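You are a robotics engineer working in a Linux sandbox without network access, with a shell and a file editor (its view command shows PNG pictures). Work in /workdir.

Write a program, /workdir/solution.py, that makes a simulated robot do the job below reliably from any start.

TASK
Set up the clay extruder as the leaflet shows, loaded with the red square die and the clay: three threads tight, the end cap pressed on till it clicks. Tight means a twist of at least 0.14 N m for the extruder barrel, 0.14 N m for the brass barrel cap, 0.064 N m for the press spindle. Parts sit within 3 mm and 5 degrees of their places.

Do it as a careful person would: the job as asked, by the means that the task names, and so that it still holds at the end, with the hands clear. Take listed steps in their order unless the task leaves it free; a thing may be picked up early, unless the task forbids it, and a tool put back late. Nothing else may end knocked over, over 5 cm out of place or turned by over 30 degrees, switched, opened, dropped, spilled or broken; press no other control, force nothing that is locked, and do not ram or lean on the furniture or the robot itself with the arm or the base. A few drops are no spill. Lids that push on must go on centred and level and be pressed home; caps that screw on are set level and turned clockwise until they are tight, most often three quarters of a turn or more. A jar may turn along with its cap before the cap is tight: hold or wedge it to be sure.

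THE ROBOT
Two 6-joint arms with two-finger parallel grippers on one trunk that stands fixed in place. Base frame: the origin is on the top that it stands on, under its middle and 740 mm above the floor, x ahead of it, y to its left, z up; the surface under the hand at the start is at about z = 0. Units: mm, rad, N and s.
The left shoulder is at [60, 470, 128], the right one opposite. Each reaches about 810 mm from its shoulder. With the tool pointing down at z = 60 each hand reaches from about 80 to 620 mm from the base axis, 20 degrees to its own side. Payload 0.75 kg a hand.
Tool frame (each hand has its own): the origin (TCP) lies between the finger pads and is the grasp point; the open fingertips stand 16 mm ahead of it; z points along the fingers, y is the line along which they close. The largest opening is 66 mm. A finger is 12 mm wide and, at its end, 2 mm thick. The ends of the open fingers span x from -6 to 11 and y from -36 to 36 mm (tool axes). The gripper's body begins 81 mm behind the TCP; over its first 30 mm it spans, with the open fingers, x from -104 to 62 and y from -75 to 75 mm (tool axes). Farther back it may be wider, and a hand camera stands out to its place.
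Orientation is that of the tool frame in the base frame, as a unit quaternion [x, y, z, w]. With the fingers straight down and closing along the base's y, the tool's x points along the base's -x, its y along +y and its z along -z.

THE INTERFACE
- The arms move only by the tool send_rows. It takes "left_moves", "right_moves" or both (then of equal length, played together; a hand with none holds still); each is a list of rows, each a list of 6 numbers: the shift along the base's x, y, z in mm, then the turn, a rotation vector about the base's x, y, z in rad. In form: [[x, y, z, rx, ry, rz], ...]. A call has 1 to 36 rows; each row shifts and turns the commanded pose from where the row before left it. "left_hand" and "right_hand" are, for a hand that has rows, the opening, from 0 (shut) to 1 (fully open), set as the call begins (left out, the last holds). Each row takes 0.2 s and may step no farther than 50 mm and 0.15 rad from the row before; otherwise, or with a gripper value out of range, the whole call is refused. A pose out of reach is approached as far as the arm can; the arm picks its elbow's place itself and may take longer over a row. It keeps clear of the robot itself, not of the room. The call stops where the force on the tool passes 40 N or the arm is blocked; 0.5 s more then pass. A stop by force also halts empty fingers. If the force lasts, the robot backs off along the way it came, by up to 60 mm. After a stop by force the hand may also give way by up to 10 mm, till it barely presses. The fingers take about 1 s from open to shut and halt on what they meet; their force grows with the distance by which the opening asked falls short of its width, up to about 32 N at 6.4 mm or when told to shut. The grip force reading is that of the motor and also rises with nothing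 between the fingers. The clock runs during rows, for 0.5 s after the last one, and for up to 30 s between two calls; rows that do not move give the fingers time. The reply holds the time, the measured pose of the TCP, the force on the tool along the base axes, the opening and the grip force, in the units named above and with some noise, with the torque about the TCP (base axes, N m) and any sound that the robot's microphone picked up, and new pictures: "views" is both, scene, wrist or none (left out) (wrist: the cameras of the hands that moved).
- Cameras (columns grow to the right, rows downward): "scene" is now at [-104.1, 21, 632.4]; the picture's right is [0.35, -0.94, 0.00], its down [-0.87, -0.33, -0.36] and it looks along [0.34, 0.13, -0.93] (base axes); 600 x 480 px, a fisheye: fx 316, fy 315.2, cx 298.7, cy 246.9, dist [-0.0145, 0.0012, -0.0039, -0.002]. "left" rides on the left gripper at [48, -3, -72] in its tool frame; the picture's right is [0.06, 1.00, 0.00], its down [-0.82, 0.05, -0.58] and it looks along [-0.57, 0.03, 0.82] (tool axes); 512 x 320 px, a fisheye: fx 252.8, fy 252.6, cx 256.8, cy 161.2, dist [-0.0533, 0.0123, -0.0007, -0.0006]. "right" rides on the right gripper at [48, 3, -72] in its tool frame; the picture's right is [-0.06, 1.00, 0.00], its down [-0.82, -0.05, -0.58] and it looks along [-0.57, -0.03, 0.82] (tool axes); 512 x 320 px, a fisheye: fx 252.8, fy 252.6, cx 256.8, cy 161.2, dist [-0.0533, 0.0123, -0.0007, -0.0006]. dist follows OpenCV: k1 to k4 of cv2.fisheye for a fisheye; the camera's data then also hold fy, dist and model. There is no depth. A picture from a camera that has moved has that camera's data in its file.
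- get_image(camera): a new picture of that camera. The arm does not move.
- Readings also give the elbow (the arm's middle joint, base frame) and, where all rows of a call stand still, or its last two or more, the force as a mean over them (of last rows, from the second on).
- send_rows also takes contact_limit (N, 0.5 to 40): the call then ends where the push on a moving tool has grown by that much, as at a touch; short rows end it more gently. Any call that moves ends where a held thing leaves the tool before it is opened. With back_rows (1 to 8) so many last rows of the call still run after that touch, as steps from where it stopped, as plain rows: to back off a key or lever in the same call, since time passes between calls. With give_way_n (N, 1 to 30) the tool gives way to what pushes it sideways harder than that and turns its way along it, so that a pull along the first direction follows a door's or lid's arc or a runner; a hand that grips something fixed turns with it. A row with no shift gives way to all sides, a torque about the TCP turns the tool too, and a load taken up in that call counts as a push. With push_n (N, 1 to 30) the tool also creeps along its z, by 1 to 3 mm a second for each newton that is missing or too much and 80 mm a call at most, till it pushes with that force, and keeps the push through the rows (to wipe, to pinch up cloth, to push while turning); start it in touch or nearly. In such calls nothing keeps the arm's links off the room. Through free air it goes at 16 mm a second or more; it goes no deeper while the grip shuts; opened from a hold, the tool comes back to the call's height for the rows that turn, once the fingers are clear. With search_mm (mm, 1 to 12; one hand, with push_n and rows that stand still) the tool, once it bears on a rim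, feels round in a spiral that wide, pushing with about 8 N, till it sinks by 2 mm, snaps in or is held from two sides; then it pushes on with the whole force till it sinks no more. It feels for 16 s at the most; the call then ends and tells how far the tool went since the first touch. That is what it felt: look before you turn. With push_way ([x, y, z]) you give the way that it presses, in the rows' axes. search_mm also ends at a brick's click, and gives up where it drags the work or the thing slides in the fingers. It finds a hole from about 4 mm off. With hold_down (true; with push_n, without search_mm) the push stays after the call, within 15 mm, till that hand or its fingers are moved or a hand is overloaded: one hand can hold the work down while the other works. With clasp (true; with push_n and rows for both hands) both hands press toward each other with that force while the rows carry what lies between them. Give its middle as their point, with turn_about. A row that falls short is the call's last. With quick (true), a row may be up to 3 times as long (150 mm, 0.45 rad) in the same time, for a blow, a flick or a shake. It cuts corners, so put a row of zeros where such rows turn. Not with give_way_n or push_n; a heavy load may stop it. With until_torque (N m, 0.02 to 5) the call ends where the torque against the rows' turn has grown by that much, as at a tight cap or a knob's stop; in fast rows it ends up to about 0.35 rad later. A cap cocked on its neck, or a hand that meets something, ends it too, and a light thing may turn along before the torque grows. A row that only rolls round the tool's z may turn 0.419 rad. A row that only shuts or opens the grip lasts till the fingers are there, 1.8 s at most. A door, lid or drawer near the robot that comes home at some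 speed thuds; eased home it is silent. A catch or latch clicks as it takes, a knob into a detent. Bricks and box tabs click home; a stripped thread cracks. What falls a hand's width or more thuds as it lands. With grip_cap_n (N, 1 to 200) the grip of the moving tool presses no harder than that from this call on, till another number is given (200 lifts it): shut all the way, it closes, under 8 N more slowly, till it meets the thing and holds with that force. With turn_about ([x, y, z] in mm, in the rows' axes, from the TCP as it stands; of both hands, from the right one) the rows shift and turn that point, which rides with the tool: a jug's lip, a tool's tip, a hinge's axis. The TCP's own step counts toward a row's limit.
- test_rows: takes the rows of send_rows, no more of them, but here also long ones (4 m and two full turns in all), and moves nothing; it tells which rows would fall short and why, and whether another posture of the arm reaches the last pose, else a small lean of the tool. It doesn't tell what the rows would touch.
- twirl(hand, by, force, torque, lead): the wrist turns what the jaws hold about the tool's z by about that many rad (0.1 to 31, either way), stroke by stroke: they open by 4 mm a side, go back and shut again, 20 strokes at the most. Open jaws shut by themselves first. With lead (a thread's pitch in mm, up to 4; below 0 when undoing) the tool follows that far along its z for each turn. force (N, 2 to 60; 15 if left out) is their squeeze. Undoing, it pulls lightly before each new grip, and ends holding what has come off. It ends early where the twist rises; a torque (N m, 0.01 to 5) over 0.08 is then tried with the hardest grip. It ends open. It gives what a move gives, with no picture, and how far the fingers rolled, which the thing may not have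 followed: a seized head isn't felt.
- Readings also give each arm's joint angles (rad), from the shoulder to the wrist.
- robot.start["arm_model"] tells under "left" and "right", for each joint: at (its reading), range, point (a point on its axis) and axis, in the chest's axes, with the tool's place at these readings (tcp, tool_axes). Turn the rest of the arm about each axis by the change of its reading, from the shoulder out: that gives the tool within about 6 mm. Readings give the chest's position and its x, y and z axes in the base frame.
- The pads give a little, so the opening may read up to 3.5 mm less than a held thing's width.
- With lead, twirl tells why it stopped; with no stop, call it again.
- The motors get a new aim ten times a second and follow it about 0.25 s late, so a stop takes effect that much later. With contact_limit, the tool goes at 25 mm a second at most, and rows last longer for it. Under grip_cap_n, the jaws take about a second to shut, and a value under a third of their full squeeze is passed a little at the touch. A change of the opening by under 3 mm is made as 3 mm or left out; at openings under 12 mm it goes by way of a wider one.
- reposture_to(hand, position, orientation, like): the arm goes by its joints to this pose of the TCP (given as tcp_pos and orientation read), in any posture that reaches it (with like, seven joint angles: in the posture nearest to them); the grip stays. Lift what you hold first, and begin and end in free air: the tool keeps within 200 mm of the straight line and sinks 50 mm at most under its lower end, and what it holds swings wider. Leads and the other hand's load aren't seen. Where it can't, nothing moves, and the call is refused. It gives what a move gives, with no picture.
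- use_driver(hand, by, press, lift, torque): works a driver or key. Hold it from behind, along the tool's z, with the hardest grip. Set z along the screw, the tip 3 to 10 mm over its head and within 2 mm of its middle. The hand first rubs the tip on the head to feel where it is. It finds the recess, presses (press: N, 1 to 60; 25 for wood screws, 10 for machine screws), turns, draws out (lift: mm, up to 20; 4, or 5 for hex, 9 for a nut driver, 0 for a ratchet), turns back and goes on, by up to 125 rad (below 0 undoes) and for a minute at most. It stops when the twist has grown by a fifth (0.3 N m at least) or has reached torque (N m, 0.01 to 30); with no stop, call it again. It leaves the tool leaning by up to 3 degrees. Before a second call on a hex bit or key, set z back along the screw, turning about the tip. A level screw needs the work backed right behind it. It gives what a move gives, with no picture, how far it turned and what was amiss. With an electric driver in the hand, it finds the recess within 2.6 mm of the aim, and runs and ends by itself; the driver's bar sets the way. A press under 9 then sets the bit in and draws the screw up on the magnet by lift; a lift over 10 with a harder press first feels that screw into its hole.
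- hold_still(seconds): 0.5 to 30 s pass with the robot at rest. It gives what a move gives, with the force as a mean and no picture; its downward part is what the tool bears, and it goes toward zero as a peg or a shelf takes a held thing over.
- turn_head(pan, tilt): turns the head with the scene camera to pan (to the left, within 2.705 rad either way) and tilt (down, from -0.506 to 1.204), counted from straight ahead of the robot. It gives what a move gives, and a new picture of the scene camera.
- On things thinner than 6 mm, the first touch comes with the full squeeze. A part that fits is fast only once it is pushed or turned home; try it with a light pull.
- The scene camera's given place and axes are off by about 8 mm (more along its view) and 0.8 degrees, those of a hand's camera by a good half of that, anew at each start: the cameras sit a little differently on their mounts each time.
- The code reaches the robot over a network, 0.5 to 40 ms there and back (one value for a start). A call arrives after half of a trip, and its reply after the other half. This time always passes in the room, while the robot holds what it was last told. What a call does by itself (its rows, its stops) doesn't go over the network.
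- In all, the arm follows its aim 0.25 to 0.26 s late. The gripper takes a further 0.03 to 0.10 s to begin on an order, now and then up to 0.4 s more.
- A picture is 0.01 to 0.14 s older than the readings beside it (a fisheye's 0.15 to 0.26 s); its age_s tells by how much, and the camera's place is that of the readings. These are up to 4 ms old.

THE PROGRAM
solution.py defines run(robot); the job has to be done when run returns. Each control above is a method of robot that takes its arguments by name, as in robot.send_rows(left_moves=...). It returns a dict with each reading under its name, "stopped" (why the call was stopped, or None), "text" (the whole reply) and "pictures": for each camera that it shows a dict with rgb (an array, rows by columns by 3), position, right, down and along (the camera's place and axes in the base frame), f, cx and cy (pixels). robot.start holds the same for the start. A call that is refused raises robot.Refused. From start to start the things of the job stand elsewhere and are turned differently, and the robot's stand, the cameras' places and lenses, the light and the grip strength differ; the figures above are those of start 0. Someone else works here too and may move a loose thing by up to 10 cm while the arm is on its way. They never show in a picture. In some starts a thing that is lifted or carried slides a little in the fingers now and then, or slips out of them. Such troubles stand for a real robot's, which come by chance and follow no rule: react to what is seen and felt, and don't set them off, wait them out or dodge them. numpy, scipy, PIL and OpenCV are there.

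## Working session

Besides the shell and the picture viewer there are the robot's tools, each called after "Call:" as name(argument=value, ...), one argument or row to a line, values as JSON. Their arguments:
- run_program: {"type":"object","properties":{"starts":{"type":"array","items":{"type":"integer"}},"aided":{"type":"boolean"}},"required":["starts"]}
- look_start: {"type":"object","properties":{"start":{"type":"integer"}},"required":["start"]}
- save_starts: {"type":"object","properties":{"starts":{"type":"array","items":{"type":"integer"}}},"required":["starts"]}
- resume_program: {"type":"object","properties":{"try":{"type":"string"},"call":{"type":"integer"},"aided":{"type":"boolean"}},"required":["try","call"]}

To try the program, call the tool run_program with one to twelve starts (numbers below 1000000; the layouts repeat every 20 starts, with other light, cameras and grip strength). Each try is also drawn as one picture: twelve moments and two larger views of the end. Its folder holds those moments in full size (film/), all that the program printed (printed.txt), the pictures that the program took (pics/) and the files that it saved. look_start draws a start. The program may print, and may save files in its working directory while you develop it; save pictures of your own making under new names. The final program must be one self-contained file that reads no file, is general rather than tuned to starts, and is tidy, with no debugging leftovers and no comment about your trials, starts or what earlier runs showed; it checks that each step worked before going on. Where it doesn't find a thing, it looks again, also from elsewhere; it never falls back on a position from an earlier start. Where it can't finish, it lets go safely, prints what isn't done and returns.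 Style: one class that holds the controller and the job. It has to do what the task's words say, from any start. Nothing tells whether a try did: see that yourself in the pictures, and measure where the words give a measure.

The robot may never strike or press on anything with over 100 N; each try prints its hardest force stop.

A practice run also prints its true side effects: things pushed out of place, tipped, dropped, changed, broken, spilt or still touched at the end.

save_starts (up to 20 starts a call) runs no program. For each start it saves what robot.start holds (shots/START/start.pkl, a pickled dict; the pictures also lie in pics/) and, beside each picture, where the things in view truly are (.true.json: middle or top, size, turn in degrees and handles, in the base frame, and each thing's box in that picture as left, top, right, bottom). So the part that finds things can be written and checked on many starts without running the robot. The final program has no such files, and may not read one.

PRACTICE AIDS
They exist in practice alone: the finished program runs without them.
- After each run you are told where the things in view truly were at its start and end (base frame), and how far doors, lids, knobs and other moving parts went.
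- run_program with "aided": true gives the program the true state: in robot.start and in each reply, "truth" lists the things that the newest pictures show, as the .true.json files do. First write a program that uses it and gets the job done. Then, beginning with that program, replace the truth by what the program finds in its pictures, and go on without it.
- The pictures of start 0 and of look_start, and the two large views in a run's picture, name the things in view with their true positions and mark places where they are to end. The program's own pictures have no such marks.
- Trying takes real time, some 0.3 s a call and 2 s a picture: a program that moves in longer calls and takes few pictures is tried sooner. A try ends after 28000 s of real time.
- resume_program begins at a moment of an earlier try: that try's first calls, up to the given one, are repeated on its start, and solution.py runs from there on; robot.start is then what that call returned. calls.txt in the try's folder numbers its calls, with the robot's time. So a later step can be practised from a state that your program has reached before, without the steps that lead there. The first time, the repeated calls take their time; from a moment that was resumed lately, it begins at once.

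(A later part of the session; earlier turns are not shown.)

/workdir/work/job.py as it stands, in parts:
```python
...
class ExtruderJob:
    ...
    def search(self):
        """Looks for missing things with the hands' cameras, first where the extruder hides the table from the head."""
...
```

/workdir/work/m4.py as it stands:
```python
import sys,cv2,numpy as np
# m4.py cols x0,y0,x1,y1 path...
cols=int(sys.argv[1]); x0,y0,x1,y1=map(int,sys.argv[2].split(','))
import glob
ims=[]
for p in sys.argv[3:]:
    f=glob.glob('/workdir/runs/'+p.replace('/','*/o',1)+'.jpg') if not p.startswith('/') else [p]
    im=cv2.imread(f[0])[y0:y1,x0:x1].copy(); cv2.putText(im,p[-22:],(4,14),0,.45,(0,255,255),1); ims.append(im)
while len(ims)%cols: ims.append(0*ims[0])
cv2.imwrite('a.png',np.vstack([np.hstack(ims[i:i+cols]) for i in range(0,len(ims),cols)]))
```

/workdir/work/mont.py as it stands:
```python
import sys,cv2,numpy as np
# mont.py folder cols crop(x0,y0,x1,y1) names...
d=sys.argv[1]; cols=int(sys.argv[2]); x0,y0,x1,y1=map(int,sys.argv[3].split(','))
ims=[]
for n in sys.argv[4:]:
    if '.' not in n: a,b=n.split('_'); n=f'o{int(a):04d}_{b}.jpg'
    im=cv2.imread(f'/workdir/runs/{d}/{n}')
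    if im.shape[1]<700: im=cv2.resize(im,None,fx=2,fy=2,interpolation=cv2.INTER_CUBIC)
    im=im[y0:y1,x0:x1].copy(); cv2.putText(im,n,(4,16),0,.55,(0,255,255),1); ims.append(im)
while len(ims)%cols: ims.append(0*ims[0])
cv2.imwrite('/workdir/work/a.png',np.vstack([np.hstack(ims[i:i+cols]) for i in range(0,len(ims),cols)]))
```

```bash
cd /workdir/runs; grep -h TUG 030*/log.txt | sed -E 's/\[[0-9]+\] //' | tr -d '[]' | awk '{printf "%s %.1f->%.1f | ", substr($2,1,3),$5,$8}'; echo; awk -F'[][]' '$2>=128 && $2<=152' 030_start108/log.txt | grep -v " fit " | cut -c1-190
```

```text
bar 65.8->67.4 | cap 145.1->145.3 | spi 173.1->178.3 | spi 173.2->179.8 | spi 174.7->182.4 | spi 175.8->188.2 | spi 172.9->186.3 | bar 65.6->65.9 | cap 144.5->144.7 | spi 173.5->173.9 | bar 64.6->69.8 | bar 65.4->65.6 | cap 145.2->145.4 | spi 173.4->173.6 | bar 65.7->68.1 | cap 145.2->145.4 | spi 173.4->173.6 | bar 65.5->65.6 | cap 144.3->144.5 | spi 172.8->173.2 | bar 65.8->66.5 | cap 144.6->146.0 | spi 173.0->173.5 | bar 65.1->65.4 | cap 145.1->145.3 | spi 172.7->172.9 | bar 66.2->71.7 | bar 66.7->72.2 | bar 65.9->70.2 | cap 144.1->144.4 | spi 172.1->172.4 | bar 66.1->67.5 | cap 144.0->144.4 | spi 173.0->173.0 | bar 66.0->68.9 | cap 144.3->144.6 | spi 174.4->174.5 | 
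[129]   go l settle 3 at [260.9  69.5 153.3] err [ 0.8  1.9 -0.3] dq [ 4  0 -1 -2  6 -1]
[130]   go l settle 3 at [261.7  67.6 153. ] err [ 1.  -0.4 -0.3] dq [ 0  0  0  4 -4  0]
[131]   go l settle 3 at [260.1  69.6 152. ] err [-0.5  1.7 -1.1] dq [-1  1 -5  3  3 -1]
[132]   go l settle 3 at [260.2  67.5 151.4] err [-0.3 -0.4 -0.5] dq [ 1 -1  0 -5 -1  0]
[132]  SETTLE 0.45 1.5 4 0.91 0.48
[133]  SETTLE 0.7 1.5 0 0.93 0.58
[134]   go l lower 2 at [260.8  68.6 149.2] err [1.1 0.5 0.8] dq [ 1  2 -1  5 -1 -5]
[135]   go l settle 3 at [258.1  67.2 149.1] err [-1.6 -1.1 -0.1] dq [-3  2 -3 -4 -5 -1]
[136]   go l settle 3 at [257.9  67.9 149.1] err [-1.5 -0.4  0. ] dq [-1  0 -1 -5  1 -4]
[137]   go l settle 3 at [259.1  70.  149.5] err [-0.1  1.8  0.5] dq [ 0  0  1  4 10  2]
[138]   go l settle 3 at [258.7  68.6 149.8] err [-0.5  0.4  0.3] dq [ 0  1 -1 -1  2 -1]
[138]  SETTLE 0.45 0.8 4 0.76 -1.47
[139]   go l lower 8 at [258.7  64.6 145.8] err [-1.1 -3.5  6.5] dq [-4  5 14 -4  5  0]
[140]   go l lower 13 at [259.3  68.2 144. ] err [-0.4  0.1  4.1] dq [-1  8  3  1  4  4]
[140] LOWER barrel True 7 [-0.1 -0.3 66.1] F[0.7 0.3 4.6] T[0.36, 0.24, -0.01] open 46.1 grip 21.5
[141]   go l screw 18 at [258.5  63.2 143.2] err [ 0.5 -2.3  3.8] dq [-1  2 10  0  2 -5]
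[141]   tw barrel 0.239 0.02 -0.18 [ 0.9 -3.  65.3] 45.4
[142]   go l screw 18 at [252.8  65.9 142.8] err [-2.5 -1.1 -0.1] dq [-6 -3  4 -2  6 -6]
[142]   tw barrel 0.477 0.05 -0.15 [-2.8 -0.8 64.9] 45.4
[143]   go l screw 13 at [254.   70.8 142.5] err [-1.9  1.5 -0.1] dq [-2 -3  4 -1 16 -6]
[143]   tw barrel 0.653 0.05 -0.14 [-2.4  2.5 64.6] 45.0
[144]   go l tug 3 at [253.5  71.2 147.7] err [-0.5  0.4 -3.8] dq [ 1 -6 -4 -3 -2  1]
[144] TUG barrel [-2.4  2.5 64.6] [-3.4  3.5 69.8]
[144] SETBACK the thread of the barrel has not caught < advance advance install screw screw tug tug
[145]   go l relax 1 at [253.5  71.2 147.7] err [0. 0. 0.] dq [0 0 0 0 0 0]
[146]   go l withdraw 2 at [253.7  70.8 147.8] err [-3.2  3.1 -4.1] dq [ -2  -3 -10  -4   8  -3]
[147]   go r relax 1 at [ 298.7 -401.1  241.3] err [0. 0. 0.] dq [0 0 0 0 0 0]
[148] CHECKPOINT 148
[148] ADVANCE barrel t 252.8
[149] SLID barrel [-7.8  0.7 -6.1] [ 0.4  6.  -0.1] ([250.0, 80.0, 109.0], -30.0, 0, [65.0, 153.0])
[150] STOP send_rows stopped in row 5 (left hand): the held thing left the tool; the commanded pose is now the measured one
[150]   go l travel 34 at [251.7  69.1 178.7] err [-7.1  1.3 -9.9] dq [  27  -41   30  -88   63 3808]
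[150] SETBACK the left arm was stopped: stopped in row 5 (left hand): the held thing left the tool; the commanded pose is now the measured one < advance advance bring carry hover travel glid
[151]   go l relax 1 at [251.7  69.1 178.9] err [-0.   0.   0.2] dq [-1  0  1  3  1 -5]
```

```bash
cd /workdir/runs; awk -F'[][]' '$2>=515 && $2<=560' 030_start103/log.txt | grep -vE " fit |SETTLE|settle" | cut -c1-170
```

```text
[516]   go l lower 3 at [346.5  80.5 259.7] err [-1.3  0.4  0.7] dq [-1  5 -5 -2 -2 -3]
[524]   go l lower 8 at [347.8  80.5 255.7] err [0.1 0.4 5.5] dq [-2 10  0  7 -5 10]
[524] LOWER spindle True 9 [  1.2  -0.1 174.3] F[ 2.2 -4.6  4.8] T[0.24, 0.08, 0.04] open 20.2 grip 33.3
[525]   go l screw 18 at [352.9  83.6 255.2] err [ 0.7 -0.2  4.4] dq [ 0  8  1  2 -7 -5]
[525]   tw spindle 0.239 0.08 -0.04 [  1.5  -1.1 173.8] 20.2
[526]   go l screw 12 at [355.9  80.4 254.6] err [ 0.3 -1.5  0.3] dq [ -3 -11  21   3  10 -14]
[526]   tw spindle 0.389 0.05 -0.07 [  0.3  -0.9 173.1] 20.2
[527]   go l tug 3 at [358.2  81.8 259.8] err [ 2.3  1.4 -3.8] dq [  1 -22  28   8  25 -27]
[527] TUG spindle [  0.3  -0.9 173.1] [  1.8   2.7 178.3]
[527] SETBACK the thread of the spindle has not caught < advance advance install screw screw tug tug
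[528]   go l relax 1 at [358.1  81.8 259.9] err [-0.1  0.   0.1] dq [-4 -3  9  9  6 -6]
[530]   go r relax 1 at [ 301.4 -400.   240.9] err [0. 0. 0.] dq [0 0 0 0 0 0]
[532]   go l travel 18 at [300.2 401.1 245.3] err [0.2 1.1 5.3] dq [ 5 -5 21 -1 24  8]
[534] SURVEY missing []
[535]   go l travel 11 at [424.3 169.7 161.6] err [-1.9 -1.6  5.2] dq [-3 -1 19 -5 21  0]
[537]   go l travel 11 at [300.  400.5 246.7] err [0.  0.5 6.7] dq [ 5 -1 23 -3 22 10]
[538]   go r travel 15 at [353.2 -33.  136.4] err [ 1.5  0.4 -0.9] dq [ -1  -6   8  -1   4 -10]
[540]   go r travel 15 at [ 306.9 -398.4  239.5] err [ 6.9  1.6 -0.5] dq [  4 -23  18  -7  -5  -4]
[541]   go l travel 8 at [316.5 224.3 138.4] err [-0.9 -0.7  5.4] dq [-1  5 13 -4 20  1]
[543]   go l travel 6 at [168.5 248.8 138.8] err [ 0.2 -0.   5.8] dq [ 4  7 15 -4 21  5]
[545]   go l travel 5 at [ 58.5 225.5 161.2] err [0.5 0.4 4.7] dq [ 4  7 10 -2 15  3]
[547]   go l travel 12 at [300.1 399.4 246.6] err [ 0.1 -0.6  6.6] dq [-3 -3 24  1 22  0]
[548]   go r travel 9 at [ 344.1 -192.   167.4] err [1.7 0.1 0.1] dq [-1 -8 11 -4  8 -7]
[550]   go r travel 6 at [ 183.5 -207.4  166.4] err [ 3.   2.  -0.9] dq [ -3 -11   9  -4  -1 -10]
[552]   go r travel 5 at [  52.7 -219.5  167.2] err [ 1.6  1.3 -0.1] dq [ -5  -5   4  -2   0 -12]
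[554]   go r travel 13 at [ 303.9 -399.1  237.7] err [ 3.9  0.9 -2.3] dq [  5 -16   6  -8  -5  -1]
[555]   go l travel 5 at [296.2 371.  140.1] err [0.  0.4 7.1] dq [ 4  8 18 -4 27  5]
[557]   go l travel 5 at [161.8 376.9 164.5] err [-0.4 -1.1  8.1] dq [-5  7 24 -2 27 -7]
[559]   go l travel 17 at [129.7 359.4 164. ] err [0.5 0.2 7.5] dq [12  0 26 -5 27 16]
```

```bash
cd /workdir/runs; awk -F'[][]' '$2>=80 && $2<=128' 030_start115/log.txt | grep -vE "SETTLE|settle|sight_stand|travel" | cut -c1-190; echo; awk -F'[][]' '$2>=140 && $2<=190' 030_start112/log.txt | grep -E "lower|LOWER|SLID|TOOK" | cut -c1-170
```

```text
[82]  fit 82_2 measure found 0.79 merit 0.51 moved [-0.   0.8 -0.2] [ 0.1 -0.  -0.3]
[82]  fit 82_3 measure found 0.96 merit 0.77 moved [-0.1  0.1 -0.2] [0.1 0.  0.3]
[86]  fit 86_2 measure found 0.78 merit 0.56 moved [ 0.4  0.1 -0.3] [0.1 0.  2.7]
[86]  fit 86_3 measure found 0.74 merit 0.57 moved [-0.   0.  -0.2] [0.1 0.  2.9]
[90]   go r take 3 at [ 248.7 -106.1   31.7] err [0.9 0.  1.7] dq [-4  3  3  6  4 -5]
[92] TOOK die right fit at [ 247.2 -107.1    0. ] tilt 0.13 F[ 0.2 -0.1  2.7] T[0.02, -0.07, 0.02] open 35.0 grip 18.1 ([233.0, -95.0, 9.0], 53.0, 0, [0.0, 18.0])
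[93]   go r rise 5 at [ 247.4 -107.1   50.6] err [-1.1 -0.2 -2.4] dq [ 4 -4 -4 -5 -5 -5]
[94]  fit 94_1 <genexpr> found 0.59 merit 0.45 moved [0.6 0.2 0.2] [ 0.1 -0.1 -0. ]
[94]  fit 94_2 <genexpr> found 0.77 merit 0.61 moved [ 1.2  2.3 -1.8] [ 2.  -0.6 -0.2]
[94] SLID die [ 1.2  2.3 -1.8] [ 2.  -0.6 -0.2] ([233.0, -95.0, 32.0], 54.0, 0, [23.0, 41.0])
[96]  fit 96_1 <genexpr> found 0.74 merit 0.59 moved [-0.1 -0.1  0.1] [ 0.1  0.1 -0. ]
[96]  fit 96_2 <genexpr> found 0.79 merit 0.59 moved [-0.1 -0.9  0.8] [-3.9  0.8 -0.6]
[97]   go r carry 5 at [314.7  16.2 104.1] err [-0.1 -1.1 -1.1] dq [-2 -3  2  3  7  3]
[98]  fit 98_1 <genexpr> found 0.68 merit 0.55 moved [ 0.1 -0.5  0.4] [-0.5 -0.1  0. ]
[98]  fit 98_2 <genexpr> found 0.88 merit 0.66 moved [ 0.  -1.3  1.3] [-3.9  0.6 -1.3]
[98] SLID die [ 0.  -1.3  1.3] [-3.9  0.6 -1.3] ([300.0, 28.0, 85.0], 87.0, 3, [75.0, 95.0])
[101]  fit 101_1 <genexpr> found 0.95 merit 0.65 moved [-0.   0.   0.1] [-0.   0.1 -0.1]
[101]  fit 101_2 <genexpr> found 0.89 merit 0.66 moved [-0.1 -0.1  0.2] [ 0.   0.3 -0.7]
[102]   go r lower 2 at [314.5  16.   98.1] err [ 0.  -0.7 -0.7] dq [ -1   4 -10   1  -8   1]
[103]   go r lower 10 at [314.8  16.9  91. ] err [0.3 0.2 6.4] dq [ 0  3 17  0 20 -6]
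[103] LOWER die True 2 [ 0.3  0.2 62.7] F[-1.8 -5.6  8. ] T[-0.1, 0.12, 0.02] open 35.0 grip 17.9
[104]   go r relax 1 at [316.   19.2  94.2] err [1.2 2.3 3.2] dq [ 0  1  8 -2 -3 -1]
[106]   go r rise 4 at [316.   19.4 136.4] err [ 0.7  1.2 -0.9] dq [ 1 -5  5 -4 -2 -8]
[107]  fit 107_2 measure found 0.41 merit 0.30 moved [-0.1 -0.4  0.7] [ 0.4 -0.2 -2.5]
[107]  fit 107_3 measure found 0.41 merit 0.31 moved [-0.  -0.3  0.6] [ 0.3 -0.1 -1.7]
[109]  fit 109_2 measure found 0.33 merit 0.27 moved [-0.  -0.  -0.9] [ 0.  -0.  -1.2]
[111]  fit 111_2 measure found 0.42 merit 0.25 moved [-0.1 -0.1 -2.6] [ 0.1 -0.  -0.1]
[111]  fit 111_3 measure found 0.52 merit 0.34 moved [-0.2 -0.2 -7.9] [ 0.1 -0.3 -0.7]
[111] INSPECT die [ -0.2  -0.3 -10.4] [ 0.2 -0.4  8.8] truth ([301.0, 31.0, 73.0], 89.0, 25, [55.0, 91.0]) stand [314.6  17.6]
[111] CHECKPOINT 111
[111] ADVANCE die t 196.5
[111] SETBACK the die cannot be gripped where it stands < advance advance take take choose
[112]   go l relax 1 at [298.  400.4 239.7] err [-0.2  0.2  0.2] dq [1 1 0 0 1 1]
[114]   go r relax 1 at [172.2  32.5 138. ] err [ 0.5 -0.3  0.7] dq [ 0  1  0 -2  1  2]
[118] SURVEY missing []
[119]  fit 119_2 measure found 0.00 merit 0.00 moved [0. 0. 0.] [ 0.  0. -0.]
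[121]  fit 121_2 measure found 0.26 merit 0.19 moved [-0.   0.4 -4.9] [-0.2 -0.   1.6]
[123]  fit 123_2 measure found 0.34 merit 0.29 moved [-0.1  0.2  1.4] [ 0.  -0.1 -0.1]
[126]  fit 126_2 measure found 0.24 merit 0.14 moved [-0.  -0.1 -2.4] [ 0.1 -0.  -0.2]
[126] SETBACK the die is not seen on the extruder < take_stock inspect
[127]   go l relax 1 at [230.7 -39.4 133.4] err [-0.1 -0.1 -0. ] dq [ 0  2 -3  0 -3 -1]

[146] TOOK barrel left fit at [319.9 320.3   0. ] tilt 0.00 F[ 0.6 -0.7  3.2] T[0.05, 0.02, 0.02] open 45.6 grip 29.4 ([323.0, 314.0, 44.0], 157.0, 0, [0.0, 88.0])
[154]   go l lower 3 at [249.5  85.6 146.8] err [0.4 1.1 0. ] dq [ 2  1 -2  1  1 -8]
[161]   go l lower 6 at [248.5  83.9 143.9] err [-0.6 -0.6  6.3] dq [-2  7 10  0 12 -3]
[162]   go l lower 13 at [248.6  84.3 144. ] err [-0.5 -0.2  6.1] dq [-1 11  4  0  5 -5]
[163]   go l lower 13 at [248.7  84.1 144. ] err [-0.4 -0.4  6. ] dq [-1 11  5  0  5 -5]
[164]   go l lower 13 at [248.7  84.3 144. ] err [-0.4 -0.2  6. ] dq [-1 12  2  0  2 -7]
[164] LOWER barrel False 11 [-0.  -1.1 67.7] F[-0.1 -2.3  5. ] T[0.4, 0.09, 0.02] open 45.0 grip 28.4
[175]   go l lower 3 at [249.7  84.4 146.9] err [ 0.7 -0.3  0.1] dq [ 1 -4  6  1  5  1]
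[176]   go l lower 8 at [248.   84.7 143.6] err [-1.   0.   7.2] dq [-2 14  4  1  6 -6]
[176] LOWER barrel True 2 [-0.6 -0.8 67.3] F[-1.9  3.5 15.7] T[0.55, 0.24, -0.01] open 45.2 grip 27.9
```

```bash
cd /workdir/work; cat > st_lower.py <<'E'
import glob,re,sys,collections
R=collections.defaultdict(list)
for f in sorted(glob.glob(f'/workdir/runs/{sys.argv[1]}*/log.txt')):
    n=0; zs=[]
    for l in open(f):
        m=re.search(r'go . lower (\d+) at \[(.*?)\] err \[(.*?)\]',l)
        if m: zs.append(float(m[2].split()[2]))
        m=re.search(r'LOWER ([a-z ]+) (True|False) \d+ \[(.*?)\]',l)
        if m:
            z=float(m[3].split()[2])
            if z>20: R[m[1]].append(f"{f.split('start')[1][:3]}:{m[2][0]}"+','.join(f'{a-zs[-1]+z:.0f}' if i<len(zs)-2 else f'{z:.1f}' for i,a in enumerate(zs[1:])))
            zs=[]
for k,v in R.items(): print(k,' '.join(v))
E
python st_lower.py 030; cd ../runs;  awk -F'[][]' '$2>=476 && $2<=500' 030_start114/log.txt | grep -vE "SETTLE|settle|sight_stand|travel" | cut -c1-170;
```

```text
die 103:T60.9 104:T63.9 108:T61.7 110:T62.5 112:T59.6 113:T60.2 114:T59.6 115:T62.7 116:T61.5 116:T63.5 116:T65,65,65,64.2 116:T62.9 116:T62.7 116:T63.9 117:T60.4 118:T64.4 119:T63.4
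barrel 103:T67,67.3 104:T69,69,66.4 108:T68,66.1 108:F70,70,70,69.7 108:F68,68,68,68.2 108:F68,69,69,69.2 110:T69,66.4 112:F68,68,68,67.7 112:T67.3 113:T66.8 114:T66.8 116:T66.1 117:T67.3 117:F68,68,68,68.3 117:T66.8 117:F68,68,68,67.9 117:T68,68,68,66.6 118:T68,67.3 119:T68,68,67.0
clay 103:T111.0 104:T111.9 110:T112.7 112:T111.0 113:T110.9 114:T110.7 116:T111.7 117:T111.8 118:T110.8 119:T112.0
piston 103:T130.8 104:T130.1 110:T143,130.2 112:T128.1 113:T129.1 114:T128.3 116:T131.6 117:T128.9 118:T129.1 119:T134.1
cap 103:T147,147,146.5 104:T145.8 110:T146.0 112:T145.5 113:T144.7 114:T147,147,147,146.4 116:T149,145.8 117:T145.2 118:T145.1 119:T149,145.3
spindle 103:T174.3 103:T173.8 103:F178,178,178,177.9 103:T175.1 103:T175.1 103:T173.2 104:T174.7 110:T174.3 112:T173.8 113:T175.1 114:T174.1 116:T174.0 117:T173.2 118:T173.9 119:T174.8
wheel 104:T242,228.6 110:F236,235,234,233.2 110:F239,238,237,236.9 110:F238,238,237,236.2 110:F238,237,236,234.8 110:F238,237,236,235.8 110:F238,237,236,235.5 110:F238,237,236,235.4 110:F238,237,236,235.2 112:T228.5 116:T228.5 117:T243,229.4 118:T229.0 119:T228.4
end cap 104:T248,242.8 112:T249,246.5 112:T243.9 116:T249,243.6 117:T245.1 118:T247.5 119:T243.1
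[477]  fit 477_1 <genexpr> found 0.78 merit 0.59 moved [-0.1  0.5 -0.2] [0.2 0.  0. ]
[477]  fit 477_2 <genexpr> found 0.78 merit 0.61 moved [-0.1  0.5 -0.3] [0.5 0.  0.1]
[478]   go r carry 5 at [122.   62.2  36. ] err [ 2.1 -0.5  0.8] dq [-3  6 -9 -2 -8 -2]
[479]  fit 479_1 <genexpr> found 0.81 merit 0.64 moved [-0.1  0.   0. ] [0.  0.  0.1]
[479]  fit 479_2 <genexpr> found 0.80 merit 0.64 moved [-0.1  0.   0.1] [0.  0.1 0.1]
[481]  fit 481_1 <genexpr> found 0.77 merit 0.61 moved [-0.  0.  0.] [-0.   0.1  0. ]
[481]  fit 481_2 <genexpr> found 0.77 merit 0.61 moved [-0.  0.  0.] [-0.   0.1  0.1]
[482]   go r lower 5 at [120.8  63.7  26.3] err [0.8 1.  2.1] dq [-1  0  7 -1  4  3]
[490]   go r lower 6 at [122.1  64.7  23.3] err [2.1 2.  6.5] dq [-2  8  7 -3  4 -8]
[491]   go r lower 13 at [121.7  64.3  23.4] err [1.8 1.6 6.1] dq [-2 13 -3 -2 -6  2]
[492]   go r lower 13 at [120.3  64.4  23.6] err [0.4 1.7 6.2] dq [ 0 14 -5  0 -8  1]
[493]   go r lower 13 at [120.2  64.   23.6] err [0.2 1.3 6. ] dq [ 1 14 -6 -2 -7  5]
[493] LOWER wheel False 12 [-230.2  -14.2    1.9] F[-2.4 -7.4  5.8] T[0.03, -0.06, -0.02] open 55.2 grip 17.7
[493] SETBACK the wheel does not go down < advance advance set_aside
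[494]   go l relax 1 at [304.8 403.6 246. ] err [0.1 0.5 0. ] dq [-1  0  0  4  0 -1]
[496]   go r relax 1 at [120.9  65.1  23.5] err [ 0.7  0.8 -0.1] dq [ 0 -2  4 -4  0 -1]
[496] CHECKPOINT 496
[496] ADVANCE wheel t 989.7
[497]  fit 497_1 <genexpr> found 0.77 merit 0.58 moved [-0.1 -0.1  0.1] [-0.3  0.4 -0. ]
[497]  fit 497_2 <genexpr> found 0.77 merit 0.59 moved [-0.2 -0.1  0.1] [-0.3  0.6 -0.1]
[497] SETBACK the wheel cannot be fitted as it is held < advance advance bring
[498]   go l relax 1 at [305.  403.9 245.9] err [0.1 0.6 0.1] dq [-1  1 -1  4 -1 -1]
[500]   go r relax 1 at [121.   65.1  23.5] err [-0.   0.   0.1] dq [0 0 0 0 0 0]
```

```bash
cd /workdir/runs;  awk -F'[][]' '$2>=540 && $2<=622' 030_start110/log.txt | grep -E "measure|SLID|TOOK|genexpr|LOWER|SETB" | cut -c1-150; cd ../work; python mont.py 030_start110 3 300,0,730,400 550_2 562_2 $(grep -m3 -E "fit 6[01][0-9]_2 <gen" ../runs/030_start110/log.txt | awk '{print $3}') ; cp a.png b.png
```

```text
[541]  fit 541_2 measure found 0.68 merit 0.44 moved [ 0.3  0.1 -0.1] [0.3 0.8 2.5]
[541]  fit 541_3 measure found 0.67 merit 0.46 moved [ 0.1  0.1 -0.4] [0.1 0.2 0.7]
[546]  fit 546_2 measure found 0.53 merit 0.36 moved [ 1.1 -1.2  0.4] [-0.1  0.   3.9]
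[546]  fit 546_3 measure found 0.52 merit 0.35 moved [-0.1 -0.3  0.4] [-0.1 -0.1 -4.3]
[550]  fit 550_2 measure found 0.44 merit 0.26 moved [ 0.3 -1.2  0.9] [-0.2 -0.1 -0.3]
[550]  fit 550_3 measure found 0.40 merit 0.26 moved [-1.   0.3  0.2] [-0.   0.  -1.4]
[550] SETBACK the wheel is not where it was < advance advance pick take take examine
[561]  fit 561_2 measure found 0.51 merit 0.35 moved [ 0.9 -1.   0.5] [-0.1  0.   2.4]
[561]  fit 561_3 measure found 0.54 merit 0.38 moved [ 0.2 -0.3  0.3] [-0.1 -0.  -5. ]
[565]  fit 565_2 measure found 0.47 merit 0.25 moved [ 0.6 -0.9  0.9] [-0.2 -0.1  0.2]
[565]  fit 565_3 measure found 0.48 merit 0.31 moved [-0.9  1.   0.1] [-0.  -0.  -0.8]
[565] SETBACK the wheel is not where it was < advance advance pick take take examine
[576]  fit 576_2 measure found 0.48 merit 0.31 moved [ 0.4 -0.3  0.4] [-0.1  0.  -1.1]
[576]  fit 576_3 measure found 0.52 merit 0.37 moved [ 1.  -0.3  0.4] [-0.1 -0.  -4.9]
[580]  fit 580_2 measure found 0.37 merit 0.23 moved [ 0.2 -1.1  0.4] [-0.1 -0.1  1. ]
[580] SETBACK the wheel is not where it was < advance advance pick take take examine
[591]  fit 591_2 measure found 0.51 merit 0.29 moved [ 0.4 -0.3  0.6] [-0.1  0.  -2.6]
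[591]  fit 591_3 measure found 0.53 merit 0.37 moved [ 0.5 -0.3  0.7] [-0.1 -0.1  5.1]
[595]  fit 595_2 measure found 0.61 merit 0.31 moved [-0.6 -0.3  2.9] [-0.1 -0.1 -3.6]
[595]  fit 595_3 measure found 0.63 merit 0.32 moved [-0.  -0.   2.8] [-0.1 -0.1 -0.1]
[605] TOOK wheel left fit at [ 116.3 -113.7    0. ] tilt 0.39 F[-0.7  3.5  1.4] T[0.11, 0.02, -0.01] open 55.2 grip 17.9 ([117.0, -124.0, 7.0], 127.0,
[607]  fit 607_1 <genexpr> found 0.49 merit 0.25 moved [ 0.3 -0.7  0.6] [-0.5 -0.4  0.1]
[607]  fit 607_2 <genexpr> found 0.70 merit 0.49 moved [-1.5 -1.   1.9] [ 0.4  0.6 -0.6]
[607] SLID wheel [-1.5 -1.   1.9] [ 0.4  0.6 -0.6] ([115.0, -124.0, 29.0], 127.0, 0, [22.0, 36.0])
[609]  fit 609_1 <genexpr> found 0.72 merit 0.50 moved [ 0.  -0.1 -0. ] [-0.3 -0.1 -0.2]
[609]  fit 609_2 <genexpr> found 0.70 merit 0.54 moved [ 0.1 -0.2 -0.1] [-0.6  0.1 -0.5]
[611]  fit 611_1 <genexpr> found 0.69 merit 0.56 moved [ 0.  -0.1 -0.1] [-0.2 -0.  -0. ]
[611]  fit 611_2 <genexpr> found 0.70 merit 0.57 moved [ 0.1 -0.1 -0.2] [-0.4 -0.1 -0.1]
[612]  fit 612_1 <genexpr> found 0.71 merit 0.54 moved [ 0. -0. -0.] [ 0.  -0.  -0.1]
[612]  fit 612_2 <genexpr> found 0.73 merit 0.55 moved [ 0.  -0.  -0.1] [-0.  -0.2 -0.2]
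[619] LOWER wheel False 7 [  0.3  -0.2 233.2] F[ 0.4 -1.2  7.9] T[0.19, 0.14, 0.0] open 55.2 grip 17.8
[619] SETBACK the wheel does not go in < advance advance install[ WARN:0@0.029] global loadsave.cpp:275 findDecoder imread_('/workdir/runs/030_start110/o0562_2.jpg'): can't open/read file: check file path/integrity
Traceback (most recent call last):
  File "/workdir/work/mont.py", line 8, in <module>
    if im.shape[1]<700: im=cv2.resize(im,None,fx=2,fy=2,interpolation=cv2.INTER_CUBIC)
       ^^^^^^^^
AttributeError: 'NoneType' object has no attribute 'shape'
```

```bash
cd /workdir/work; python mont.py 030_start110 3 280,60,730,460 546_3 550_2 595_3 607_2 612_2 676_1 2>&1 | tail -1; ls ../runs/030_start110/o06[2-9]*_1.jpg | head -30 | xargs -n1 basename | tr '\n' ' '
```

```text
o0624_1.jpg o0626_1.jpg o0628_1.jpg o0629_1.jpg o0639_1.jpg o0641_1.jpg o0644_1.jpg o0659_1.jpg o0661_1.jpg o0663_1.jpg o0664_1.jpg o0674_1.jpg o0676_1.jpg o0678_1.jpg o0679_1.jpg o0688_1.jpg o0690_1.jpg o0693_1.jpg 
```

View /workdir/work/a.png

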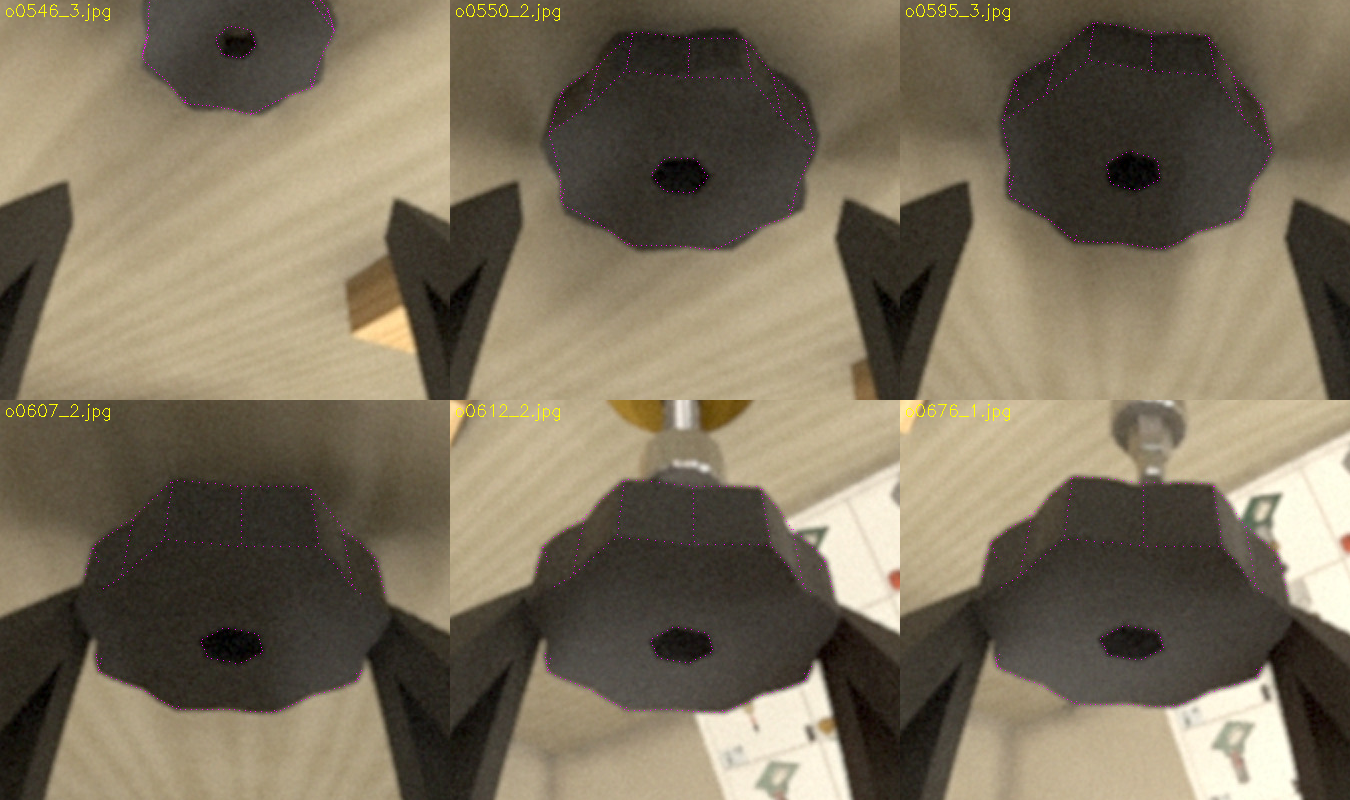

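```bash
cd /workdir/runs;  awk -F'[][]' '$2>=440 && $2<=492' 030_start113/log.txt | grep -vE "SETTLE|settle|sight_stand|genexpr|  tw| screw|relax" | cut -c1-150; sed -n 470,482p 030_start113/calls.txt | cut -c1-200
```

```text
[442]   go r take 4 at [ 252.8 -259.1   25.6] err [3.5 1.6 4.2] dq [-8 10  6  5  1 -2]
[448] TOOK wheel right aside at [ 248.2 -262.9    0. ] tilt 0.00 F[-1.9 -1.7  0.7] T[0.01, -0.01, -0.03] open 55.3 grip 17.9 ([240.0, -273.0, 7.0], 18
[449]   go r rise 5 at [ 250.2 -260.4   44.3] err [-0.6 -0.1 -1.9] dq [ 2 -3 -5  0 -8  5]
[450]   go r travel 12 at [120.9 -57.2  61. ] err [-0.3 -0.7 -2.2] dq [ 1 -3 -4 -1 -4 -6]
[452]   go r carry 5 at [120.7 -56.9  37.5] err [0.6 0.1 2.3] dq [-3  4  3  4  6  2]
[456]   go r lower 5 at [120.4 -57.3  23.2] err [ 0.4 -0.4 -1. ] dq [-2 -1 -2  3 -2 -5]
[457]   go r lower 6 at [120.6 -55.7  22.6] err [0.5 1.2 6.9] dq [-1 12  8  1 15 -5]
[457] LOWER wheel True 2 [-189.3 -150.1    0.9] F[ 0.1 -3.4 13.3] T[-0.12, 0.21, 0.05] open 55.3 grip 17.8
[460]   go r rise 4 at [121.9 -55.4  67.5] err [ 1.7  1.1 -1.8] dq [ -5 -12  11   2   8  -1]
[460] CHECKPOINT 460
[460] ADVANCE wheel t 907.2
[480] SETBACK the wheel cannot be gripped where it stands < advance advance pick take take choose
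[485]   go r travel 17 at [ 300.4 -397.1  242.1] err [0.4 2.9 2.1] dq [12 -4 10 -1  6 10]
[487] SURVEY missing []
[487] CHECKPOINT 487
[487] ADVANCE wheel t 924.2
[490]   go r travel 24 at [116.5 -61.5  97.3] err [ 0.1  0.  -1.4] dq [-2 -4  2  7  0 -6]
[491]  fit 491_2 measure found 0.86 merit 0.67 moved [0.9 0.  0.1] [-0.   0.  -0.1]
[491]  fit 491_3 measure found 0.87 merit 0.71 moved [-0.1 -0.   0.1] [ 0.   0.  -0.8]
[491] SETBACK the wheel cannot be gripped where it stands < advance advance pick take take choose
470 911.5 s test_rows
471 911.8 s test_rows
472 912.2 s test_rows
473 912.6 s test_rows
474 912.9 s test_rows
475 913.3 s test_rows
476 913.6 s test_rows
477 914.0 s test_rows
478 914.4 s test_rows
479 914.7 s test_rows
480 915.2 s test_rows
481 916.3 s send_rows
482 917.2 s send_rows
```

```bash
cd /workdir/runs;  awk -F'[][]' '$2>=160 && $2<=176' 030_start115/log.txt | grep -vE "SETTLE|settle|sight_stand|genexpr|  tw| screw|relax|measure" | cut -c1-150;  tail -12 030_start118/log.txt | cut -c1-170; awk -F'[][]' '$2>=100 && $2<=260' 030_start116/log.txt | grep -E "INSPECT|SETB|TOOK|LOWER|SLID" | cut -c1-190
```

```text
[160]   go l travel 5 at [155.9 375.7 161.8] err [-0.3 -1.7 -0.2] dq [ -9   2  -1  -2  -6 -10]
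[162]   go l travel 22 at [-16.9 352.8 162.3] err [-0.9  0.   0.2] dq [-15  -6   5   6   1 -18]
[164]   go l travel 27 at [298.9 399.7 238.6] err [-1.1 -0.3 -1.4] dq [ -1   7 -10  -2  -8  -2]
[165]   go r travel 4 at [ 340.2 -356.1  148.7] err [ 0.2  0.2 -1.4] dq [ 1 -6  1 -1  1  3]
[167]   go r travel 11 at [ 216.8 -430.5  128.6] err [ 0.5  0.  -0.6] dq [-1 -9  2  0  1 -1]
[168] SETBACK the right arm has no free way < take_stock search look_round travel
[173]   go r travel 10 at [ 300.5 -400.3  238.5] err [ 0.5 -0.3 -1.5] dq [ 3 -2 -3 -6 -4  3]
[639]   go l press 1 at [344.4  88.9 262.9] err [ 0.1  0.  -4.1] dq [ 13  -8   3 -31   6  -3]
[640] SOUND heard: snap snap
[640]   go l press 1 at [344.1  89.6 262. ] err [-0.2  0.7 -5. ] dq [ 14  -3  -7 -35   0  -3]
[641]   go l relax 1 at [344.3  89.6 262.2] err [ 0.2 -0.   0.2] dq [ 0 -1  2  0  1 -1]
[643]   go l rise 4 at [348.1  84.5 318.1] err [ 3.3 -4.3  7.8] dq [ -2 -48 112  13  43   8]
[644]  fit 644_1 sight_stand found 0.85 merit 0.67 moved [0.4 0.3 0. ] [0. 0. 0.]
[644]  fit 644_2 measure found 0.71 merit 0.56 moved [-0.2  0.1  0.6] [-0.2 -0.1 -0. ]
[644] INSPECT end cap [-0.1  0.1  0.4] [-0.2 -0.   0.7] truth ([350.0, 80.0, 250.0], -65.0, 0, [243.0, 258.0]) stand [349.  90.]
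[645]   go l relax 1 at [348.1  83.4 343.1] err [-0.2 -1.1 25.1] dq [  0 -64 214   3  82  17]
[647]   go l travel 22 at [352.1  89.8 346. ] err [  52.1 -310.2  106. ] dq [-678 -944 1622  209  456 2120]
[647] SETBACK the left arm was stopped: left hand out of reach, approached as far as the arm can < <lambda> park travel glide
[648]   go r relax 1 at [ 299.9 -401.6  239.9] err [-0.1 -0.1  0. ] dq [0 0 0 0 0 0]
[104] LOWER die True 6 [ 0.5 -1.1 61.5] F[-1.7  3.  11.2] T[0.19, 0.07, -0.01] open 35.0 grip 21.6
[108] INSPECT die [-0.2  0.6  6.3] [-0.8  0.3  1. ] truth ([350.0, -21.0, 73.0], -179.0, 15, [58.0, 88.0]) stand [357.6 -22.3]
[115] SETBACK the die is not where it was < advance advance take take examine
[165] INSPECT die [-0.2  0.3  5.7] [-0.7  0.3 -0.3] truth ([350.0, -21.0, 73.0], -179.0, 15, [58.0, 88.0]) stand [357.6 -22.3]
[185] TOOK die right aside at [355.7 -21.   68.2] tilt 0.05 F[1.  2.  0.1] T[0.13, -0.07, -0.01] open 35.0 grip 22.0 ([350.0, -21.0, 74.0], -179.0, 13, [60.0, 89.0])
[190] LOWER die True 5 [-1.9  2.4 63.5] F[-1.  -1.  13.9] T[-0.21, 0.08, 0.01] open 35.0 grip 22.3
[196] INSPECT die [0.2 0.  3.3] [-0.5 -0.3  6.7] truth ([350.0, -20.0, 73.0], 180.0, 14, [58.0, 87.0]) stand [357.6 -22.3]
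[210] TOOK die right aside at [356.1 -21.4  67.4] tilt 0.07 F[-0.4 -1.1  3. ] T[-0.01, 0.03, 0.04] open 34.8 grip 21.6 ([350.0, -20.0, 73.0], 180.0, 14, [58.0, 87.0])
[218] LOWER die True 8 [-2.9  1.9 64.2] F[-5.8 -7.5 10.3] T[-0.05, 0.04, -0.01] open 35.0 grip 21.6
[222] INSPECT die [-0.8  0.4 -1.1] [-0.7 -1.5 -2.9] truth ([352.0, -21.0, 73.0], -178.0, 35, [52.0, 94.0]) stand [357.6 -22.3]
[239] TOOK die right aside at [355.8 -21.   62.1] tilt 0.06 F[-1.8 -3.1 -0.1] T[0.09, -0.11, 0.03] open 35.2 grip 21.9 ([351.0, -21.0, 74.0], -177.0, 35, [53.0, 95.0])
[241] LOWER die True 2 [-0.1  0.8 62.9] F[-0.7  0.2 13. ] T[-0.03, -0.03, 0.0] open 34.8 grip 22.3
[245] INSPECT die [-0.8  0.4  0.6] [-1.1 -0.9 -8.4] truth ([352.0, -21.0, 73.0], 177.0, 34, [54.0, 93.0]) stand [357.6 -22.3]
[258] TOOK die right aside at [355.  -21.9  64.1] tilt 0.05 F[3.6 6.5 0.2] T[0.04, 0.04, -0.01] open 34.0 grip 22.3 ([352.0, -21.0, 74.0], 177.0, 35, [55.0, 93.0])
```

```bash
cd /workdir/runs; for s in 118 119 104 103 110; do echo == $s; grep -B3 "is not where" 030_start$s/log.txt | grep -E "measure|SETB" | cut -c1-120 | head -9; done;  awk -F'[][]' '$2>=36 && $2<=135' 030_start103/log.txt | grep -E "INSPECT|SETB|TOOK|LOWER|SLID|SURV|SOUND" | cut -c1-190
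```

```text
== 118
[493]  fit 493_2 measure found 0.12 merit 0.11 moved [20.2  5.9 -0. ] [ 0.   0.  -0.3]
[493] SETBACK the wheel is not where it was < advance advance pick take take examine
== 119
[165]  fit 165_2 measure found 0.11 merit 0.10 moved [ 6.7 -4.5  0.1] [ 0.  -0.  -0.1]
[165] SETBACK the barrel is not where it was < advance advance pick take take examine
== 104
[77]  fit 77_2 measure found 0.30 merit 0.26 moved [-2.3 -9.5 -0.1] [ 0.  -0.1  0.7]
[77] SETBACK the tray is not where it was < advance advance pick take take examine
== 103
[93]  fit 93_2 measure found 0.48 merit 0.27 moved [22.6 -0.2  0.1] [0.  0.  1.3]
[93] SETBACK the tray is not where it was < advance advance pick take take examine
[120]  fit 120_2 measure found 0.49 merit 0.34 moved [ 0.  -0.2 -0.2] [-0.  -0.1  0.3]
[120] SETBACK the tray is not where it was < advance advance pick take take examine
[206]  fit 206_2 measure found 0.02 merit 0.05 moved [-16.9  16.    0. ] [-0.  0.  0.]
[206] SETBACK the barrel is not where it was < advance advance pick take take examine
== 110
[48]  fit 48_2 measure found 0.07 merit 0.10 moved [ 1.7  6.  -0.1] [-0. -0. -0.]
[48] SETBACK the end cap is not where it was < advance advance pick take take examine
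[550]  fit 550_2 measure found 0.44 merit 0.26 moved [ 0.3 -1.2  0.9] [-0.2 -0.1 -0.3]
[550]  fit 550_3 measure found 0.40 merit 0.26 moved [-1.   0.3  0.2] [-0.   0.  -1.4]
[550] SETBACK the wheel is not where it was < advance advance pick take take examine
[565]  fit 565_2 measure found 0.47 merit 0.25 moved [ 0.6 -0.9  0.9] [-0.2 -0.1  0.2]
[565]  fit 565_3 measure found 0.48 merit 0.31 moved [-0.9  1.   0.1] [-0.  -0.  -0.8]
[565] SETBACK the wheel is not where it was < advance advance pick take take examine
[580]  fit 580_2 measure found 0.37 merit 0.23 moved [ 0.2 -1.1  0.4] [-0.1 -0.1  1. ]
[52] TOOK tray left fit at [188.9 173.    0. ] tilt 0.01 F[0.3 0.1 3.6] T[0.08, 0.03, -0.06] open 49.0 grip 22.4 ([188.0, 175.0, 9.0], 18.0, 0, [0.0, 18.0])
[55] SETBACK the left arm was stopped: stopped in row 10 (left hand): the held thing left the tool; the commanded pose is now the measured one < advance advance bring carry hover travel glid
[63] SURVEY missing []
[78] TOOK tray left fit at [191.3 153.2   0. ] tilt 0.00 F[-0.2  0.2  1.8] T[0.03, -0.1, -0.04] open 49.0 grip 21.9 ([190.0, 154.0, 15.0], 61.0, 5, [0.0, 30.0])
[80] SLID tray [ 1.  -0.7  5.9] [-0.2 -5.7 -1.9] ([190.0, 154.0, 40.0], 61.0, 5, [25.0, 55.0])
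[81] SETBACK the left arm was stopped: stopped in row 5 (left hand): the held thing left the tool; the commanded pose is now the measured one < advance advance bring carry hover travel glide
[89] SURVEY missing []
[93] SETBACK the tray is not where it was < advance advance pick take take examine
[104] SURVEY missing ['tray']
[120] SETBACK the tray is not where it was < advance advance pick take take examine
[131] SURVEY missing ['tray']
```

```bash
cd /workdir/work; cat refine.py t_ref.py | head -70; python m4.py 3 330,130,700,450 030_start115/0094_2 030_start115/0098_2 030_start115/0086_3 030_start116/$(grep -E "fit (9[0-9]|10[0-3])_2 <gen" ../runs/030_start116/log.txt | tail -1 | awk '{split($3,a,"_"); printf "%04d_%d",a[1],a[2]}') 030_start116/0108_3 030_start116/0196_3
```

```text
import glob,pickle,sys,random
from job import *
from scipy.optimize import minimize
np.set_printoptions(precision=2,suppress=True,linewidth=200)
def load(name,pat='0[12]*',n=12,minfound=.5,who=None):
    out=[]; seen=set()
    F=sorted(glob.glob(f'/workdir/runs/{pat}/f*.pkl')); random.Random(1).shuffle(F)
    for f in F:
        key=f.rsplit('_',1)[0]
        if key in seen: continue
        d=pickle.load(open(f,'rb'))
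        if d['name']!=name or d['found']<minfound or (who and d['who'] not in who): continue
        seen.add(key); logs=np.log(cv2.GaussianBlur(d['rgb'].astype(np.float32),(0,0),.7)+20)
        d['view']=Record(tones=np.dstack([logs.mean(2),logs[...,0]-logs[...,1],logs[...,2]-logs[...,1]]),mask=np.unpackbits(d['mask']).reshape(320,512),focal=d['focal'],middle=d['middle'],bend=d['bend'],flows={},rgb=d['rgb'])
        d['f']=f[14:]; d['table']=d['who'] in('rate','measure')
        out.append(d)
        if len(out)==n: break
    return out
def refit(d,solids):
    sd=(1.5,1.5,.2,.002,.002,.02) if d['table'] else (.7,.7,.7,.01,.01,.02)
    base=d['frame'] if d['table'] else d['prior']
    r=fit(d['view'],solids,lambda s:base@twist(s),np.zeros(6),np.diag(sd)**2,(3,2,2),d['blockers']); return base@twist(r.state),r
def score(d,solids,frame):
    p,px,nm,w=edges_of(d['view'],frame,solids,1,d['blockers'])
    if len(p)<3: return 0
    o,s=nearest_edges(d['view'],px,nm,2)
    return (w*np.minimum(s/.05,1)*np.exp(-.5*(o/.45)**2)).sum()/w.sum()
def tune(D,model,x0,rounds=4):
    x=np.array(x0,float)
    for it in range(rounds):
        fr=[refit(d,model(*x)) for d in D]; f=lambda x:np.mean([score(d,model(*x),F) for d,(F,_) in zip(D,fr)])
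        print(it,x,'score %.3f'%f(x),'found %.2f odd %.1f'%(np.mean([r.found for _,r in fr]),np.mean([r.odd for _,r in fr])),flush=True)
        for i in range(len(x)):
            c=[x+np.eye(len(x))[i]*k for k in (np.array([-.9,-.6,-.3,0,.3,.6,.9]) if it<2 else np.array([-.3,-.15,0,.15,.3]))]; x=max(c,key=f)
    print('final',x); return x
def show(D,solids,size=330,cols=4):
    ims=[]
    for d in D:
        F,r=refit(d,solids); px=edges_of(d['view'],F,solids,1.5,d['blockers'])[1]
        lo,hi=px.min(0),px.max(0); c=(lo+hi)/2; h=(hi-lo).max()/2+8; k=size/(2*h)
        M=np.array([[k,0,size/2-k*c[0]],[0,k,size/2-k*c[1]]])
        im=cv2.warpAffine((255*(d['rgb'][:,:,::-1]/255.)**.6).astype(np.uint8),M,(size,size),flags=cv2.INTER_CUBIC)
        for u,v in px@M[:,:2].T+M[:,2]: im[int(round(v)),int(round(u))]=(255,0,255)
        cv2.putText(im,d['f'][:3]+d['f'][9:-4]+' %.2f'%r.found,(3,12),0,.42,(0,255,255),1); ims.append(im)
    while len(ims)%cols: ims.append(0*ims[0])
    return np.vstack([np.hstack(ims[i:i+cols]) for i in range(0,len(ims),cols)])
if __name__=='__main__':
    D=load('end cap','026*')
    m=lambda r,h,r2,h2:[tube(r,0,h),mark(ngon(20,r2),h2)]
    x=tune(D,m,(9.8,13,7.8,15.5),5); rows=[show(D[:4],m(*x))]
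    for n in ('barrel','cap','spindle'): rows.append(show(load(n,'02[23]*',4),KINDS[n].solids))
    cv2.imwrite('a.png',np.vstack(rows))
from refine import *
M={'barrel':(lambda a,b,c,d,e:[tube(a,0,b),tube(c,b,d,e)],(27.7,9.7,23.15,88,18.2)),
'cap':(lambda a,b,c,d,e:[tube(a,0,b),tube(c,b,d,e)],(28.8,14.7,15.7,36,5.3)),
'spindle':(lambda a,b,c,d,e,f,g,h:[tube(a,0,b),tube(c,b,d),prism(ngon(6,5.6),d,e),tube(g,e,h)],(5.2,51,10.7,65.2,78.6,0,3.5,89)),
'clay':(lambda a,b:[tube(a,0,b)],(17.5,49)),
'piston':(lambda a,b,c,d:[tube(a,0,b),tube(c,b,d)],(18.1,12,6.5,32)),
'die':(lambda a,b,c:[tube(a,0,b),mark(ngon(4,c),b)],(17.75,18,9)),
'wheel':(lambda a,b,c,d:[prism(ngon(16,np.tile([a,b],8)),0,c),mark(ngon(6,d,TURN/4),c)],(25.7,28.8,14,6.2))}
rows=[]
for n in sys.argv[2:]:
    D=load(n,'02[2346]*',10); print(n,len(D)); x=tune(D,*M[n],3); rows.append(show(D[:4],M[n][0](*x),300))
cv2.imwrite(sys.argv[1],np.vstack(rows))
```

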